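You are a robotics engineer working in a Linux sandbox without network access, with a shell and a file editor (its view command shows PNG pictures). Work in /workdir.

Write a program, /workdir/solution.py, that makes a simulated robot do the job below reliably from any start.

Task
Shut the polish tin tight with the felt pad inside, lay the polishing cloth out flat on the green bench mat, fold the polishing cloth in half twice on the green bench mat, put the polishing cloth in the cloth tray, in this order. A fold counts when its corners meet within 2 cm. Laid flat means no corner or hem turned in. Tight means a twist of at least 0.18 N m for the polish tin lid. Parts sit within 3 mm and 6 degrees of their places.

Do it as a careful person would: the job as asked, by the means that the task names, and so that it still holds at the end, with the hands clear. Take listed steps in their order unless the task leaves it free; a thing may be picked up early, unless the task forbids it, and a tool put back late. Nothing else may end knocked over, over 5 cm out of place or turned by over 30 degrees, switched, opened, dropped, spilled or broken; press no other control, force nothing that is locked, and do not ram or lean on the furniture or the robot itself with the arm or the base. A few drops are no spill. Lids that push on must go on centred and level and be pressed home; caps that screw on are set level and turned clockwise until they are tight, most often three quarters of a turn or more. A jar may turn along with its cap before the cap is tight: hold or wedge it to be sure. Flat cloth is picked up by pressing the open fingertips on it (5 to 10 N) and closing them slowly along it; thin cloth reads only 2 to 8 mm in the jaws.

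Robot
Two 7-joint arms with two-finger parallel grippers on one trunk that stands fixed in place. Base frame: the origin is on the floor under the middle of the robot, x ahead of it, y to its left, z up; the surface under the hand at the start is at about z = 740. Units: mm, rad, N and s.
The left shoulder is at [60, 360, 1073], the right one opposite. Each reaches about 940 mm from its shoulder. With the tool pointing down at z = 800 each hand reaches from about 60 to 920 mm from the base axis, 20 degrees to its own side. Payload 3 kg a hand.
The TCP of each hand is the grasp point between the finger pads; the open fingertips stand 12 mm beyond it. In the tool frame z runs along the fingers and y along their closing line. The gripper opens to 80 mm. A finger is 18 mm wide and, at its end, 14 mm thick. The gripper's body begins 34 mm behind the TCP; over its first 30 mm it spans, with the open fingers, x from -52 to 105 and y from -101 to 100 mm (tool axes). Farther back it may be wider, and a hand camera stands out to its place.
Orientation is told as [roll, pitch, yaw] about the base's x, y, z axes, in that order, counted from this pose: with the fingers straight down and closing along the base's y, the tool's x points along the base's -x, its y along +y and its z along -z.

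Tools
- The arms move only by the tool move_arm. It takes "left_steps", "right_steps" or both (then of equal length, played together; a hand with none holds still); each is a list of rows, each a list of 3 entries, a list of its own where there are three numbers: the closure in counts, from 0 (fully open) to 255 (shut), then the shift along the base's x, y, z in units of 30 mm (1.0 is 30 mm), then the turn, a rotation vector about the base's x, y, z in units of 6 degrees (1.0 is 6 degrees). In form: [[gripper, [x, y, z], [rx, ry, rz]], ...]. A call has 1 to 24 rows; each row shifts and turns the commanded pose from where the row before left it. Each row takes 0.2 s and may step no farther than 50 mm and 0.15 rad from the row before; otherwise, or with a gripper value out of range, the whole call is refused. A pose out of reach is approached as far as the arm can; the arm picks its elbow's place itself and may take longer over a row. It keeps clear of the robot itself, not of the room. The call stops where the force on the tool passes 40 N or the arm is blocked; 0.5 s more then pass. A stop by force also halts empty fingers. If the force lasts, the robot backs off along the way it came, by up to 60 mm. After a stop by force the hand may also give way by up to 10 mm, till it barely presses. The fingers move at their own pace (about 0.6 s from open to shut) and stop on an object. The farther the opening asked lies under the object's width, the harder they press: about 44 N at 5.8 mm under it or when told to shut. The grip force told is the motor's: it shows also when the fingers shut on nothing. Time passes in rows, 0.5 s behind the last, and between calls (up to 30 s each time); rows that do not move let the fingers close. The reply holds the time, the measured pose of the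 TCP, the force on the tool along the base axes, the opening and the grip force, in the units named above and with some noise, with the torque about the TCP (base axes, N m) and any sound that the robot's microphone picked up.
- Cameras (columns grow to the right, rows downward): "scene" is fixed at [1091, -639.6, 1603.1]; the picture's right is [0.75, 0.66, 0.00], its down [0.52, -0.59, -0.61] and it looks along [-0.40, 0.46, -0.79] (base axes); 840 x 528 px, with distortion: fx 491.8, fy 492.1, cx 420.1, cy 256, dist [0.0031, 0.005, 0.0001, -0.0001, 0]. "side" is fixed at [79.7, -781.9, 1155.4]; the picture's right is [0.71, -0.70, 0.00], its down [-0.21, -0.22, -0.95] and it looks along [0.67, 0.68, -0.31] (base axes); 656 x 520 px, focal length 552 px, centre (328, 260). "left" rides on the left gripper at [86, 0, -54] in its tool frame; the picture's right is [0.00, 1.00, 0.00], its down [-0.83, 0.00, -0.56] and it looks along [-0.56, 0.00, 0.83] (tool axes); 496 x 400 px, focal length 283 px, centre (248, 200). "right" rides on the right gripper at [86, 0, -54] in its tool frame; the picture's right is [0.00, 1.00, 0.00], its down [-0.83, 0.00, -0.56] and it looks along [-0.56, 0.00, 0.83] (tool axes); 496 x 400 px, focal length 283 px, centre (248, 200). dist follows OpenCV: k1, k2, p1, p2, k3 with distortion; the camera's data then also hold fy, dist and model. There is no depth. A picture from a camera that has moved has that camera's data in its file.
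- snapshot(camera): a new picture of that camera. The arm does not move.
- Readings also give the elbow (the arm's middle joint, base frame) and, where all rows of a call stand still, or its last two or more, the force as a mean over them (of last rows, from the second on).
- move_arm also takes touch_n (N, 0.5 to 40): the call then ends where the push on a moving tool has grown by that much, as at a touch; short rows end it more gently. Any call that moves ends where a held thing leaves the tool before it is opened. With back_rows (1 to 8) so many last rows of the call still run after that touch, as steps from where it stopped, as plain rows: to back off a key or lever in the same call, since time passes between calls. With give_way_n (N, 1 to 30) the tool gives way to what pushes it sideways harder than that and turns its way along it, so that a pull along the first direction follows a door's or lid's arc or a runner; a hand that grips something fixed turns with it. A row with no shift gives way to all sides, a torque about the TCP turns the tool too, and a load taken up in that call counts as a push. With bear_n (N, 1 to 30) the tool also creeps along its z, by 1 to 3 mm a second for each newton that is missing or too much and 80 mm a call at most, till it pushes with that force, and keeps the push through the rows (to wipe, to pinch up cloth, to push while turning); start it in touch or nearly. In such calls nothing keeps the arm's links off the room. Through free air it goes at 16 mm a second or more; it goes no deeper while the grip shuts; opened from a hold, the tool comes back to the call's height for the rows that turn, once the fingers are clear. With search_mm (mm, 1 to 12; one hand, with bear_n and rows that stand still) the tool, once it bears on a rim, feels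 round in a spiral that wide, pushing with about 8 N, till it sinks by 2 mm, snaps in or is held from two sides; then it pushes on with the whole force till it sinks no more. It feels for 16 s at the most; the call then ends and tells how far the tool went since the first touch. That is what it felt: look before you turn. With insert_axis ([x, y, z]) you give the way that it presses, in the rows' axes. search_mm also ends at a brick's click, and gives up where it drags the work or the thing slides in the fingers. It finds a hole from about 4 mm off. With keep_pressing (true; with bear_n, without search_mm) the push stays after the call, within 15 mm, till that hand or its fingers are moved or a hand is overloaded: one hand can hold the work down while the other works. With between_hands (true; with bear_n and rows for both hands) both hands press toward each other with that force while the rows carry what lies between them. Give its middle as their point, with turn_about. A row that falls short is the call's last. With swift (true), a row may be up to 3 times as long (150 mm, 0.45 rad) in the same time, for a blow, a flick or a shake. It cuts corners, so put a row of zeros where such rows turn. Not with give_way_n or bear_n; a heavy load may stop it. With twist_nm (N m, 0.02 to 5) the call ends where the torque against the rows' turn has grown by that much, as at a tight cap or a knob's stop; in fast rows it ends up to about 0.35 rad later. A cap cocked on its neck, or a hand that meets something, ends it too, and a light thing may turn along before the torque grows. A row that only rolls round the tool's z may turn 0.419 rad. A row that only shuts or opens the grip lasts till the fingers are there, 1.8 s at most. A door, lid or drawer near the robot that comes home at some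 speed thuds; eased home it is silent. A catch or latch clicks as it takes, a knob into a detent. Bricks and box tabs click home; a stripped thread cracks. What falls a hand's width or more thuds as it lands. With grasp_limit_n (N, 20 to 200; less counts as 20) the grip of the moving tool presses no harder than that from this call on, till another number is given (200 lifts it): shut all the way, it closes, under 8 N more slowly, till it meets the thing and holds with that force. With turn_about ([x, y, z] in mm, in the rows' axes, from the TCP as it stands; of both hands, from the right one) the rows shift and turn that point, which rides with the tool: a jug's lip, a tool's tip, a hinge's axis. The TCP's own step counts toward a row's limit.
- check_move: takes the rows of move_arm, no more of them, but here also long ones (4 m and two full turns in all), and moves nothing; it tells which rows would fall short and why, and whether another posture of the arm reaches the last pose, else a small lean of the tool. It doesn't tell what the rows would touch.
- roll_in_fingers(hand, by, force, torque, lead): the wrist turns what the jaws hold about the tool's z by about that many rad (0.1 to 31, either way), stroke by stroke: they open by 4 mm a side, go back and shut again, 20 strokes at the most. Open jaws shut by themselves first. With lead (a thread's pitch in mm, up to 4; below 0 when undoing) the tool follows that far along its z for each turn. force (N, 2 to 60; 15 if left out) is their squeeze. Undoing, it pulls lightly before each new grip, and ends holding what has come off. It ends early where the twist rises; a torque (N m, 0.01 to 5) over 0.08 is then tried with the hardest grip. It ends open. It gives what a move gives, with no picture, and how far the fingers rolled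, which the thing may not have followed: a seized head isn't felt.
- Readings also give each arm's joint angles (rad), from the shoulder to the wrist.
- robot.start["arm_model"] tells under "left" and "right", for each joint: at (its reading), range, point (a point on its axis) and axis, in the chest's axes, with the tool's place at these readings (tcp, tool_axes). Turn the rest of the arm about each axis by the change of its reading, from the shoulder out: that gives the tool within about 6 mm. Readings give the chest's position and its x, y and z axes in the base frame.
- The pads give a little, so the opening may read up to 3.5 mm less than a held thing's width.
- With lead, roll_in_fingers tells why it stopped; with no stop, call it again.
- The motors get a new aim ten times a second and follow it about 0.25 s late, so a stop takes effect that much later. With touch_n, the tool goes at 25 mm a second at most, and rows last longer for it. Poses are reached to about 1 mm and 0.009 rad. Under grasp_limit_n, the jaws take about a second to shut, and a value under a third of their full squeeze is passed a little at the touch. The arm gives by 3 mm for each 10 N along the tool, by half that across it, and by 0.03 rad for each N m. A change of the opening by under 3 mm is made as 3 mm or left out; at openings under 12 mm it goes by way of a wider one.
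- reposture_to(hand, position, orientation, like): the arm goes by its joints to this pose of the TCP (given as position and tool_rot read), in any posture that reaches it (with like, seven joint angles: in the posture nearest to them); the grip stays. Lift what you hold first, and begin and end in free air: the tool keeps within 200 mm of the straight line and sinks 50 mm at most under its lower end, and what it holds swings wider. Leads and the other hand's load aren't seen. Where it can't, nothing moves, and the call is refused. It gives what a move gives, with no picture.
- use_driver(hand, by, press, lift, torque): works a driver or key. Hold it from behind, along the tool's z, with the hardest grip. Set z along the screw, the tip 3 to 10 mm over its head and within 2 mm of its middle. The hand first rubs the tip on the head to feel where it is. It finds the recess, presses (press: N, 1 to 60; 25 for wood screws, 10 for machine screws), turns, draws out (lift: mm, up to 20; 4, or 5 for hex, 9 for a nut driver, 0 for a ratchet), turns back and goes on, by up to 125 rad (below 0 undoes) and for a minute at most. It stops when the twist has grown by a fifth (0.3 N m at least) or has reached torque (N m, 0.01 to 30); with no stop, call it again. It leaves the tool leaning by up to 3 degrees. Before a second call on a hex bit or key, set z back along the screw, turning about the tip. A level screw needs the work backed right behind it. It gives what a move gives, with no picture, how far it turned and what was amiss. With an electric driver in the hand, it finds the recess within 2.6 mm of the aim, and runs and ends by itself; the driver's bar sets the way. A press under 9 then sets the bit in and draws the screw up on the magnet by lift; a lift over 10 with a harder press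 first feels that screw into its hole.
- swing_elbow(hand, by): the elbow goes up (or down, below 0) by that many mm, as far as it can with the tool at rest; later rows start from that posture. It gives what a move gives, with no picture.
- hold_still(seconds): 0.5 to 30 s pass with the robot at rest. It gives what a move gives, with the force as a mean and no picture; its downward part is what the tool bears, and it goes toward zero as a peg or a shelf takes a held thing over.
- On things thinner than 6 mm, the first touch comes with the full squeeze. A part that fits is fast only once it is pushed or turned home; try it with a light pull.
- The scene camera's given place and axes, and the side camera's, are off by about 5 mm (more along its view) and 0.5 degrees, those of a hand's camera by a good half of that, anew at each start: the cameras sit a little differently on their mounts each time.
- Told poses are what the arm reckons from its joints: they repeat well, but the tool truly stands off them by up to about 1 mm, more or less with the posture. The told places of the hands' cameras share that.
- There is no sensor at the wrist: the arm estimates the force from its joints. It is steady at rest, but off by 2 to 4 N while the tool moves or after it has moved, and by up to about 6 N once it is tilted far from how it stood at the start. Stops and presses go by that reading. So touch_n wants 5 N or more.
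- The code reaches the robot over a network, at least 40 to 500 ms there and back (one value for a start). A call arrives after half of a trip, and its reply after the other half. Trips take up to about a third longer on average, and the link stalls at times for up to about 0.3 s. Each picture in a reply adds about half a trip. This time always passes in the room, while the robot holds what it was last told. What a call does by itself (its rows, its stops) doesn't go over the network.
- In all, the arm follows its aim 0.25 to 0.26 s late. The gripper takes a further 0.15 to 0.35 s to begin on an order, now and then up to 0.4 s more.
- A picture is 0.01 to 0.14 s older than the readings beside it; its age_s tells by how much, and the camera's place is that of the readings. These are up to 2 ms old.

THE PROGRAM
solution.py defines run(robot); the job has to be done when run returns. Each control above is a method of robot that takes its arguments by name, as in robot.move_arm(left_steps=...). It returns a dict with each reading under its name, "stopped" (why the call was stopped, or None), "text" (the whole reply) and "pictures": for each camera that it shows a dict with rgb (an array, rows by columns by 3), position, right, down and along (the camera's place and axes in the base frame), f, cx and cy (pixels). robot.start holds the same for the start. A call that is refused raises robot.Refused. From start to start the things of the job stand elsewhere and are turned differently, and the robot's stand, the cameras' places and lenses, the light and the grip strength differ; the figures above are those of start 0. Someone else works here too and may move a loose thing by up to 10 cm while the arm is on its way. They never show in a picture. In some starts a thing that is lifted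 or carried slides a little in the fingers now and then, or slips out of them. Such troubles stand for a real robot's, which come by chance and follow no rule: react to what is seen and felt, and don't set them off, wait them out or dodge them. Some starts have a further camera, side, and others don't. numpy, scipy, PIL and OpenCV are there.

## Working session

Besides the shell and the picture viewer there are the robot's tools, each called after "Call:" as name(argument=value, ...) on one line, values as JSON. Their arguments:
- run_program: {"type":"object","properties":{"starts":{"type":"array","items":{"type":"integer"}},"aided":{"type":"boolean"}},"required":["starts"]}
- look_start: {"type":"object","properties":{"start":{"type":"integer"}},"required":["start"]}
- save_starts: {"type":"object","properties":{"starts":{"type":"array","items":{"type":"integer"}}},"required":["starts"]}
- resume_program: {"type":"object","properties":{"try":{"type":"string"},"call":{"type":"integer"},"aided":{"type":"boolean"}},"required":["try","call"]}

Start 0 reads:
time: 0.0
left_position: [626.5, 258.3, 1059.7]
left_tool_rot: [0.0, -0.002, 0.004]
left_force: [0.0, 0.0, 0.0]
left_moment: [0.0, 0.0, 0.0]
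left_grip_width: 80.0
left_finger_force: 0.2
left_joint angles: [0.089, 0.093, 0.093, 1.983, -0.01, 1.065, 0.187]
left_elbow: [169.9, 343.0, 1380.0]
right_position: [622.1, -230.8, 1048.9]
right_tool_rot: [0.0, -0.002, 0.0]
right_force: [0.0, 0.0, 0.0]
right_moment: [0.0, 0.0, 0.0]
right_grip_width: 80.0
right_finger_force: 0.2
right_joint angles: [0.145, 0.106, 0.082, 1.995, -0.01, 1.04, 0.234]
right_elbow: [173.1, -336.9, 1378.1]
chest position: [0.1, -0.2, 1073.0]
chest axes: [[1.0, 0.0, 0.0], [0.0, 1.0, 0.0], [0.0, 0.0, 1.0]]
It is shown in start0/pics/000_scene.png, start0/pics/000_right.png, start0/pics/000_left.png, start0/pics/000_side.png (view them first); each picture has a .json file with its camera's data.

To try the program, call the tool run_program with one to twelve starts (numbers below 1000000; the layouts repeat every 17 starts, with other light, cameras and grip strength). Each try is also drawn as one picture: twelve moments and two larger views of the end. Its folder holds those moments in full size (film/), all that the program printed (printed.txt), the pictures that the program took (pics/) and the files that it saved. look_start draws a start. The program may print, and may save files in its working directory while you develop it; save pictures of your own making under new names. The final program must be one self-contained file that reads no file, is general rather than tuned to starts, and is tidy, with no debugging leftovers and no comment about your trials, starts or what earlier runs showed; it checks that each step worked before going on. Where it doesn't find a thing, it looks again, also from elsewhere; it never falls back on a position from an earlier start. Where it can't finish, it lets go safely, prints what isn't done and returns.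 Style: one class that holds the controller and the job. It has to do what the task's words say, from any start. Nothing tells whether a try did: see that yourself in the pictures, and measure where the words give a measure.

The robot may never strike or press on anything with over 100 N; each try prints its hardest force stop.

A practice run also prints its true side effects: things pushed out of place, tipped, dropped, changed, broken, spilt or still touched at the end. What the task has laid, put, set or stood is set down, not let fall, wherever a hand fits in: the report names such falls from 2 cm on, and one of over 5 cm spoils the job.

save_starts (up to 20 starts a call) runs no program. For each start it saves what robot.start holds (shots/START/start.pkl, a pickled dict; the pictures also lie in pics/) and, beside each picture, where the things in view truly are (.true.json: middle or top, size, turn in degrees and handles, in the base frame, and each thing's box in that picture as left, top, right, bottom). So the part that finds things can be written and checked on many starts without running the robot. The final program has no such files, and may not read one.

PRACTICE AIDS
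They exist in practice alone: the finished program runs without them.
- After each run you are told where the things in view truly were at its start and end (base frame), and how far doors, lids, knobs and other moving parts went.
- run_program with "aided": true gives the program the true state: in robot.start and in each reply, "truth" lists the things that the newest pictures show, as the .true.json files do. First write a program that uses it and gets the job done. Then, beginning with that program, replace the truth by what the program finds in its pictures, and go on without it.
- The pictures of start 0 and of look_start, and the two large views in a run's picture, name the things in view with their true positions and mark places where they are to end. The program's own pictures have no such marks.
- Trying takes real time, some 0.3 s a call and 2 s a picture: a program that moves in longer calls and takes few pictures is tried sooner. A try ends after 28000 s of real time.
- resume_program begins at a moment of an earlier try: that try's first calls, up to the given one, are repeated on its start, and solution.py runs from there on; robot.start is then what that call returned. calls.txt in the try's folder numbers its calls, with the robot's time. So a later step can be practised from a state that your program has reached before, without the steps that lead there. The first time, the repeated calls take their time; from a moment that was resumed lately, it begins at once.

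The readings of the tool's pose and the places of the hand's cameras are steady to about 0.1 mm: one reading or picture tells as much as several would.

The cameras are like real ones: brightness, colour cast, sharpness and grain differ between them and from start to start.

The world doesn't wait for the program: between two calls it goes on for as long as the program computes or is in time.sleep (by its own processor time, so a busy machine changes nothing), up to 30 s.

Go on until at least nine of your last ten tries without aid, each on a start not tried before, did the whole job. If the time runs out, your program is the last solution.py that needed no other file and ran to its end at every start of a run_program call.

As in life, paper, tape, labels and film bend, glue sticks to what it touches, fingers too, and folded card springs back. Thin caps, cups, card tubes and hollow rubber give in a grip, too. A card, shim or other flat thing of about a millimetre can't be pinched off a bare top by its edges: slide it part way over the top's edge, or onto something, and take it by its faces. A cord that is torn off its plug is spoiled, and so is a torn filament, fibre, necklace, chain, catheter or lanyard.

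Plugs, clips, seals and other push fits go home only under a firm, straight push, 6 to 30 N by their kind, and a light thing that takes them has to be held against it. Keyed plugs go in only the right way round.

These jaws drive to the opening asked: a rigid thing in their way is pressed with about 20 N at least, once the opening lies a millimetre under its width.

```bash
cd /workdir; ls -laR . | head -60; nproc; free -g; python3 -c "import sys, numpy, scipy, cv2; print(sys.version, numpy.__version__, scipy.__version__, cv2.__version__)"
```

```text
.:
total 16
drwxr-xr-x  4 agent agent 4096 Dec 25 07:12 .
drwxr-xr-x 22 root  root  4096 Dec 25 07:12 ..
drwxr-xr-x  2 agent agent 4096 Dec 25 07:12 pics
drwxr-xr-x  3 agent agent 4096 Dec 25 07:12 start0

./pics:
total 8
drwxr-xr-x 2 agent agent 4096 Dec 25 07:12 .
drwxr-xr-x 4 agent agent 4096 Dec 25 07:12 ..

./start0:
total 12
drwxr-xr-x 3 agent agent 4096 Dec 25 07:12 .
drwxr-xr-x 4 agent agent 4096 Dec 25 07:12 ..
drwxr-xr-x 2 agent agent 4096 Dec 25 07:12 pics

./start0/pics:
total 1516
drwxr-xr-x 2 agent agent   4096 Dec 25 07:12 .
drwxr-xr-x 3 agent agent   4096 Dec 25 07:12 ..
-rw-r--r-- 1 agent agent    191 Jan  1  1970 000_left.json
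-rw-r--r-- 1 agent agent 256507 Jan  1  1970 000_left.png
-rw-r--r-- 1 agent agent    193 Jan  1  1970 000_right.json
-rw-r--r-- 1 agent agent 264461 Jan  1  1970 000_right.png
-rw-r--r-- 1 agent agent    274 Jan  1  1970 000_scene.json
-rw-r--r-- 1 agent agent 594502 Jan  1  1970 000_scene.png
-rw-r--r-- 1 agent agent    195 Jan  1  1970 000_side.json
-rw-r--r-- 1 agent agent 404502 Jan  1  1970 000_side.png
2
               total        used        free      shared  buff/cache   available
Mem:               3           0           3           0           0           3
Swap:              0           0           0
3.13.15 (main, Aug  5 2026, 12:25:43) [GCC 15.3.0] 2.3.5 1.16.1 4.12.0
```

View /workdir/start0/pics/000_scene.png

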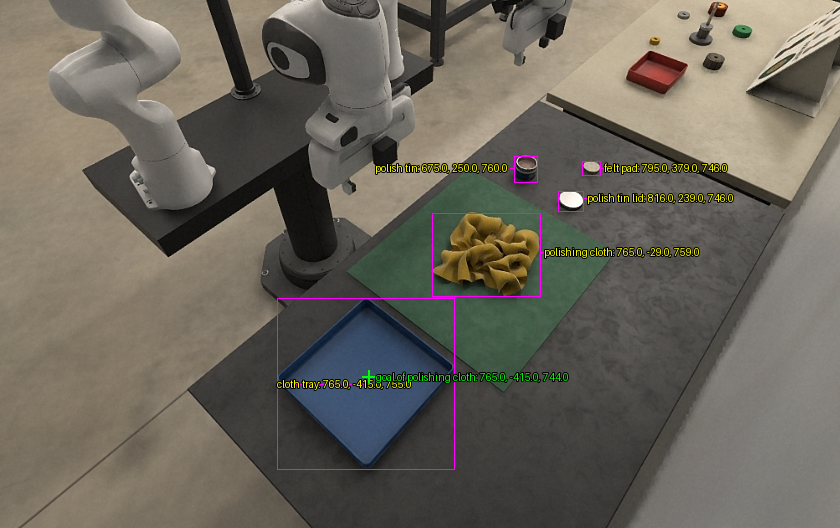

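View /workdir/start0/pics/000_right.png

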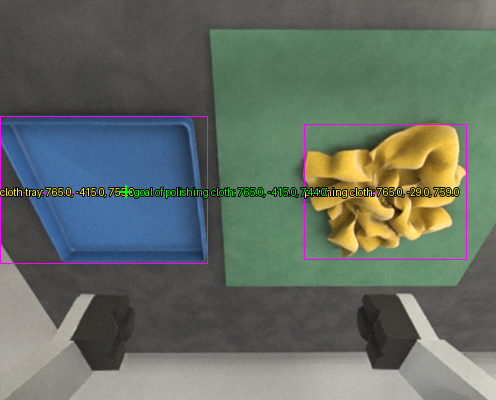

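View /workdir/start0/pics/000_left.png

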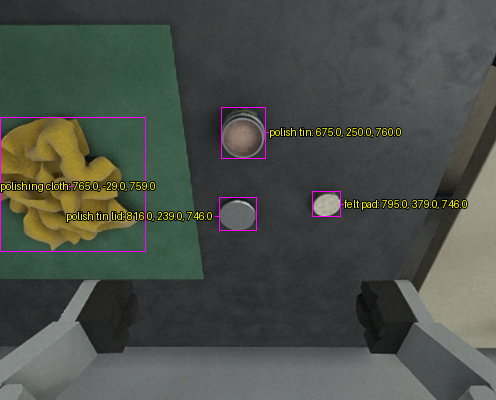

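View /workdir/start0/pics/000_side.png

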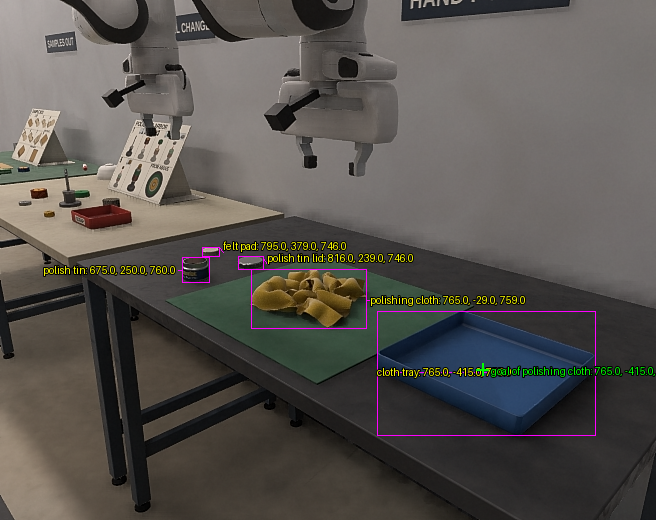

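Call:
save_starts(starts=[0,1,2,3,4,5,6,7,8,9,10,11,12,13,14,15,16])

```text
shots/0: start.pkl, pics/000_scene.true.json, pics/000_right.true.json, pics/000_left.true.json, pics/000_side.true.json
shots/1: start.pkl, pics/000_scene.true.json, pics/000_right.true.json, pics/000_left.true.json, pics/000_side.true.json
shots/2: start.pkl, pics/000_scene.true.json, pics/000_right.true.json, pics/000_left.true.json, pics/000_side.true.json
shots/3: start.pkl, pics/000_scene.true.json, pics/000_right.true.json, pics/000_left.true.json, pics/000_side.true.json
shots/4: start.pkl, pics/000_scene.true.json, pics/000_right.true.json, pics/000_left.true.json, pics/000_side.true.json
shots/5: start.pkl, pics/000_scene.true.json, pics/000_right.true.json, pics/000_left.true.json, pics/000_side.true.json
shots/6: start.pkl, pics/000_scene.true.json, pics/000_right.true.json, pics/000_left.true.json, pics/000_side.true.json
shots/7: start.pkl, pics/000_scene.true.json, pics/000_right.true.json, pics/000_left.true.json, pics/000_side.true.json
shots/8: start.pkl, pics/000_scene.true.json, pics/000_right.true.json, pics/000_left.true.json, pics/000_side.true.json
shots/9: start.pkl, pics/000_scene.true.json, pics/000_right.true.json, pics/000_left.true.json, pics/000_side.true.json
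shots/10: start.pkl, pics/000_scene.true.json, pics/000_right.true.json, pics/000_left.true.json, pics/000_side.true.json
shots/11: start.pkl, pics/000_scene.true.json, pics/000_right.true.json, pics/000_left.true.json, pics/000_side.true.json
shots/12: start.pkl, pics/000_scene.true.json, pics/000_right.true.json, pics/000_left.true.json, pics/000_side.true.json
shots/13: start.pkl, pics/000_scene.true.json, pics/000_right.true.json, pics/000_left.true.json, pics/000_side.true.json
shots/14: start.pkl, pics/000_scene.true.json, pics/000_right.true.json, pics/000_left.true.json, pics/000_side.true.json
shots/15: start.pkl, pics/000_scene.true.json, pics/000_right.true.json, pics/000_left.true.json, pics/000_side.true.json
shots/16: start.pkl, pics/000_scene.true.json, pics/000_right.true.json, pics/000_left.true.json, pics/000_side.true.json
```

```bash
cd /workdir; cat start0/pics/*.json; ls shots shots/0 shots/0/pics
```

```text
{"position": [540.8, 258.0, 1112.2], "right": [-0.0004, 1.0, 0.0003], "down": [0.8264, 0.0002, 0.563], "along": [0.563, 0.0005, -0.8264], "f": 283.1, "cx": 248.0, "cy": 200.0, "age_s": 0.026}{"position": [536.4, -231.1, 1103.0], "right": [0.0033, 1.0, 0.0006], "down": [0.826, -0.0031, 0.5638], "along": [0.5638, -0.0013, -0.826], "f": 283.1, "cx": 248.0, "cy": 200.0, "age_s": 0.028}{"position": [1091.0, -639.6, 1603.1], "right": [0.7507, 0.6607, 0.0], "down": [0.5225, -0.5937, -0.6119], "along": [-0.4043, 0.4594, -0.7909], "f": 491.8, "cx": 420.1, "cy": 256.0, "fy": 492.1, "dist": [0.0031, 0.005, 0.0001, -0.0001, 0], "model": "radial", "age_s": 0.023}{"position": [79.7, -781.9, 1155.4], "right": [0.7141, -0.7001, 0.0], "down": [-0.2144, -0.2187, -0.952], "along": [0.6665, 0.6797, -0.3062], "f": 551.7, "cx": 328.0, "cy": 260.0, "age_s": 0.045}shots:
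0
1
10
11
12
13
14
15
16
2
3
4
5
6
7
8
9

shots/0:
pics
start.pkl

shots/0/pics:
000_left.json
000_left.png
000_left.true.json
000_right.json
000_right.png
000_right.true.json
000_scene.json
000_scene.png
000_scene.true.json
000_side.json
000_side.png
000_side.true.json
```

```bash
cd /workdir; cat shots/0/pics/000_scene.true.json; echo; python3 -c "
import pickle, numpy as np
s=pickle.load(open('shots/0/start.pkl','rb'))
for k,v in s.items():
    if k=='pictures':
        for c,p in v.items(): print(c,{a:(b if a!='rgb' else b.shape) for a,b in p.items()})
    else: print(k,':',v)
"
```

```text
{"time_s": 0.0, "things": [{"name": "polish tin", "centre": [675.0, 250.0, 760.0], "size": [56.0, 56.0, 40.0], "yaw": -78.0, "tilt": 0, "foot_top_z": [740.0, 780.0], "box": [514, 156, 537, 182]}, {"name": "felt pad", "centre": [795.0, 379.0, 746.0], "size": [42.0, 42.0, 12.0], "yaw": -65.0, "tilt": 0, "foot_top_z": [740.0, 752.0], "box": [582, 161, 600, 175]}, {"name": "polish tin lid", "centre": [816.0, 239.0, 746.0], "size": [58.0, 58.0, 12.0], "yaw": -101.0, "tilt": 0, "foot_top_z": [740.0, 752.0], "box": [558, 191, 583, 211]}, {"name": "polishing cloth", "centre": [765.0, -29.0, 759.0], "corners": [[660.0, 30.0, 745.0], [696.0, -147.0, 745.0], [876.0, -73.0, 768.0], [822.0, 87.0, 745.0]], "top_z": 794.0, "own_corners": [[660.0, 30.0, 745.0], [696.0, -147.0, 745.0], [853.0, -97.0, 745.0], [822.0, 87.0, 745.0]], "lies_open": 0.33, "box": [432, 213, 540, 296]}, {"name": "green bench mat", "top": [765.0, -50.0, 744.0], "size": [430.0, 410.0], "yaw": -90.0}, {"name": "cloth tray", "top": [765.0, -415.0, 744.0], "size": [229.0, 229.0], "yaw": -90.0}, {"name": "cloth tray", "centre": [765.0, -415.0, 755.0], "size": [235.0, 235.0, 30.0], "yaw": -90.0, "tilt": 0, "foot_top_z": [740.0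, 770.0], "box": [277, 298, 454, 469]}]}
stopped : None
text : time: 0.0
left_position: [626.5, 258.3, 1059.7]
left_tool_rot: [0.0, -0.002, 0.004]
left_force: [0.0, 0.0, 0.0]
left_moment: [0.0, 0.0, 0.0]
left_grip_width: 80.0
left_finger_force: 0.2
left_joint angles: [0.089, 0.093, 0.093, 1.983, -0.01, 1.065, 0.187]
left_elbow: [169.9, 343.0, 1380.0]
right_position: [622.1, -230.8, 1048.9]
right_tool_rot: [0.0, -0.002, 0.0]
right_force: [0.0, 0.0, 0.0]
right_moment: [0.0, 0.0, 0.0]
right_grip_width: 80.0
right_finger_force: 0.2
right_joint angles: [0.145, 0.106, 0.082, 1.995, -0.01, 1.04, 0.234]
right_elbow: [173.1, -336.9, 1378.1]
chest position: [0.1, -0.2, 1073.0]
chest axes: [[1.0, 0.0, 0.0], [0.0, 1.0, 0.0], [0.0, 0.0, 1.0]]
time : 0.0
left_position : [626.5, 258.3, 1059.7]
left_tool_rot : [0.0, -0.002, 0.004]
left_force : [0.0, 0.0, 0.0]
left_moment : [0.0, 0.0, 0.0]
left_grip_width : 80.0
left_finger_force : 0.2
left_joint angles : [0.089, 0.093, 0.093, 1.983, -0.01, 1.065, 0.187]
left_elbow : [169.9, 343.0, 1380.0]
right_position : [622.1, -230.8, 1048.9]
right_tool_rot : [0.0, -0.002, 0.0]
right_force : [0.0, 0.0, 0.0]
right_moment : [0.0, 0.0, 0.0]
right_grip_width : 80.0
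right_finger_force : 0.2
right_joint angles : [0.145, 0.106, 0.082, 1.995, -0.01, 1.04, 0.234]
right_elbow : [173.1, -336.9, 1378.1]
chest position : [0.1, -0.2, 1073.0]
chest axes : [[1.0, 0.0, 0.0], [0.0, 1.0, 0.0], [0.0, 0.0, 1.0]]
scene {'position': array([1091. , -639.6, 1603.1]), 'right': array([0.7507, 0.6607, 0.    ]), 'down': array([ 0.5225, -0.5937, -0.6119]), 'along': array([-0.4043,  0.4594, -0.7909]), 'f': 491.8, 'cx': 420.1, 'cy': 256.0, 'fy': 492.1, 'dist': array([ 0.0031,  0.005 ,  0.0001, -0.0001,  0.    ]), 'model': 'radial', 'age_s': 0.023, 'rgb': (528, 840, 3)}
right {'position': array([ 536.4, -231.1, 1103. ]), 'right': array([3.3e-03, 1.0e+00, 6.0e-04]), 'down': array([ 0.826 , -0.0031,  0.5638]), 'along': array([ 0.5638, -0.0013, -0.826 ]), 'f': 283.1, 'cx': 248.0, 'cy': 200.0, 'age_s': 0.028, 'rgb': (400, 496, 3)}
left {'position': array([ 540.8,  258. , 1112.2]), 'right': array([-4.e-04,  1.e+00,  3.e-04]), 'down': array([8.264e-01, 2.000e-04, 5.630e-01]), 'along': array([ 5.630e-01,  5.000e-04, -8.264e-01]), 'f': 283.1, 'cx': 248.0, 'cy': 200.0, 'age_s': 0.026, 'rgb': (400, 496, 3)}
side {'position': array([  79.7, -781.9, 1155.4]), 'right': array([ 0.7141, -0.7001,  0.    ]), 'down': array([-0.2144, -0.2187, -0.952 ]), 'along': array([ 0.6665,  0.6797, -0.3062]), 'f': 551.7, 'cx': 328.0, 'cy': 260.0, 'age_s': 0.045, 'rgb': (520, 656, 3)}
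arm_model : {'left': {'at': [0.08831, 0.09285, 0.0918, 1.98287, -0.00977, 1.065, 0.18727], 'range': [[-2.86234, 2.86234], [-1.72788, 1.72788], [-2.86234, 2.86234], [0.10472, 3.03687], [-2.86234, 2.86234], [-0.57596, 3.12414], [-3.64774, 2.07694]], 'point': [[60.0, 360.0, 0.0], [60.0, 360.0, 0.0], [89.2, 357.4, 314.6], [170.0, 342.7, 307.0], [539.8, 274.5, 193.6], [539.8, 274.5, 193.6], [626.5, 258.4, 86.7]], 'axis': [[0.0, 0.0, -1.0], [0.0882, 0.9961, 0.0], [-0.0924, 0.0082, -0.9957], [0.1787, 0.9839, -0.0085], [-0.8605, 0.1605, 0.4835], [0.1833, 0.9831, 0.0], [-0.0012, 0.0002, 1.0]], 'slides': [False, False, False, False, False, False, False], 'tcp': [626.6, 258.4, -13.3], 'tool_axes': [[-1.0, -0.0029, -0.0012], [-0.0029, 1.0, -0.0002], [0.0012, -0.0002, -1.0]]}, 'right': {'at': [0.14556, 0.10664, 0.0829, 1.99421, -0.01082, 1.03952, 0.23422], 'range': [[-2.86234, 2.86234], [-1.72788, 1.72788], [-2.86234, 2.86234], [0.10472, 3.03687], [-2.86234, 2.86234], [-0.57596, 3.12414], [-3.64774, 2.07694]], 'point': [[60.0, -360.0, 0.0], [60.0, -360.0, 0.0], [93.3, -355.1, 314.2], [173.2, -336.5, 305.5], [536.3, -251.2, 182.6], [536.3, -251.2, 182.6], [622.1, -230.8, 75.8]], 'axis': [[0.0, 0.0, 1.0], [-0.1451, 0.9894, 0.0], [0.1053, 0.0154, 0.9943], [-0.226, 0.9741, 0.0088], [0.8396, 0.1994, -0.5052], [-0.2313, 0.9729, -0.0006], [0.0017, -0.0002, -1.0]], 'slides': [False, False, False, False, False, False, False], 'tcp': [622.3, -230.8, -24.2], 'tool_axes': [[-1.0, 0.0008, -0.0017], [0.0008, 1.0, -0.0002], [0.0017, -0.0002, -1.0]]}}
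```

```bash
cd /workdir; mkdir -p v; python3 -c "
import cv2, numpy as np, json
for nm,ids in (('a',range(0,6)),('b',range(6,12)),('c',range(12,17))):
    ims=[cv2.imread(f'shots/{i}/pics/000_scene.png') for i in ids]
    print([im.shape for im in ims])
    ims=[cv2.resize(im,(840,528)) for im in ims]
    while len(ims)<6: ims.append(ims[0]*0)
    cv2.imwrite(f'v/scene_{nm}.png',np.vstack([np.hstack(ims[i:i+2]) for i in (0,2,4)]))
"
```

```text
[(528, 840, 3), (528, 840, 3), (528, 840, 3), (528, 840, 3), (528, 840, 3), (528, 840, 3)]
[(528, 840, 3), (528, 840, 3), (528, 840, 3), (528, 840, 3), (528, 840, 3), (528, 840, 3)]
[(528, 840, 3), (528, 840, 3), (528, 840, 3), (528, 840, 3), (528, 840, 3)]
```

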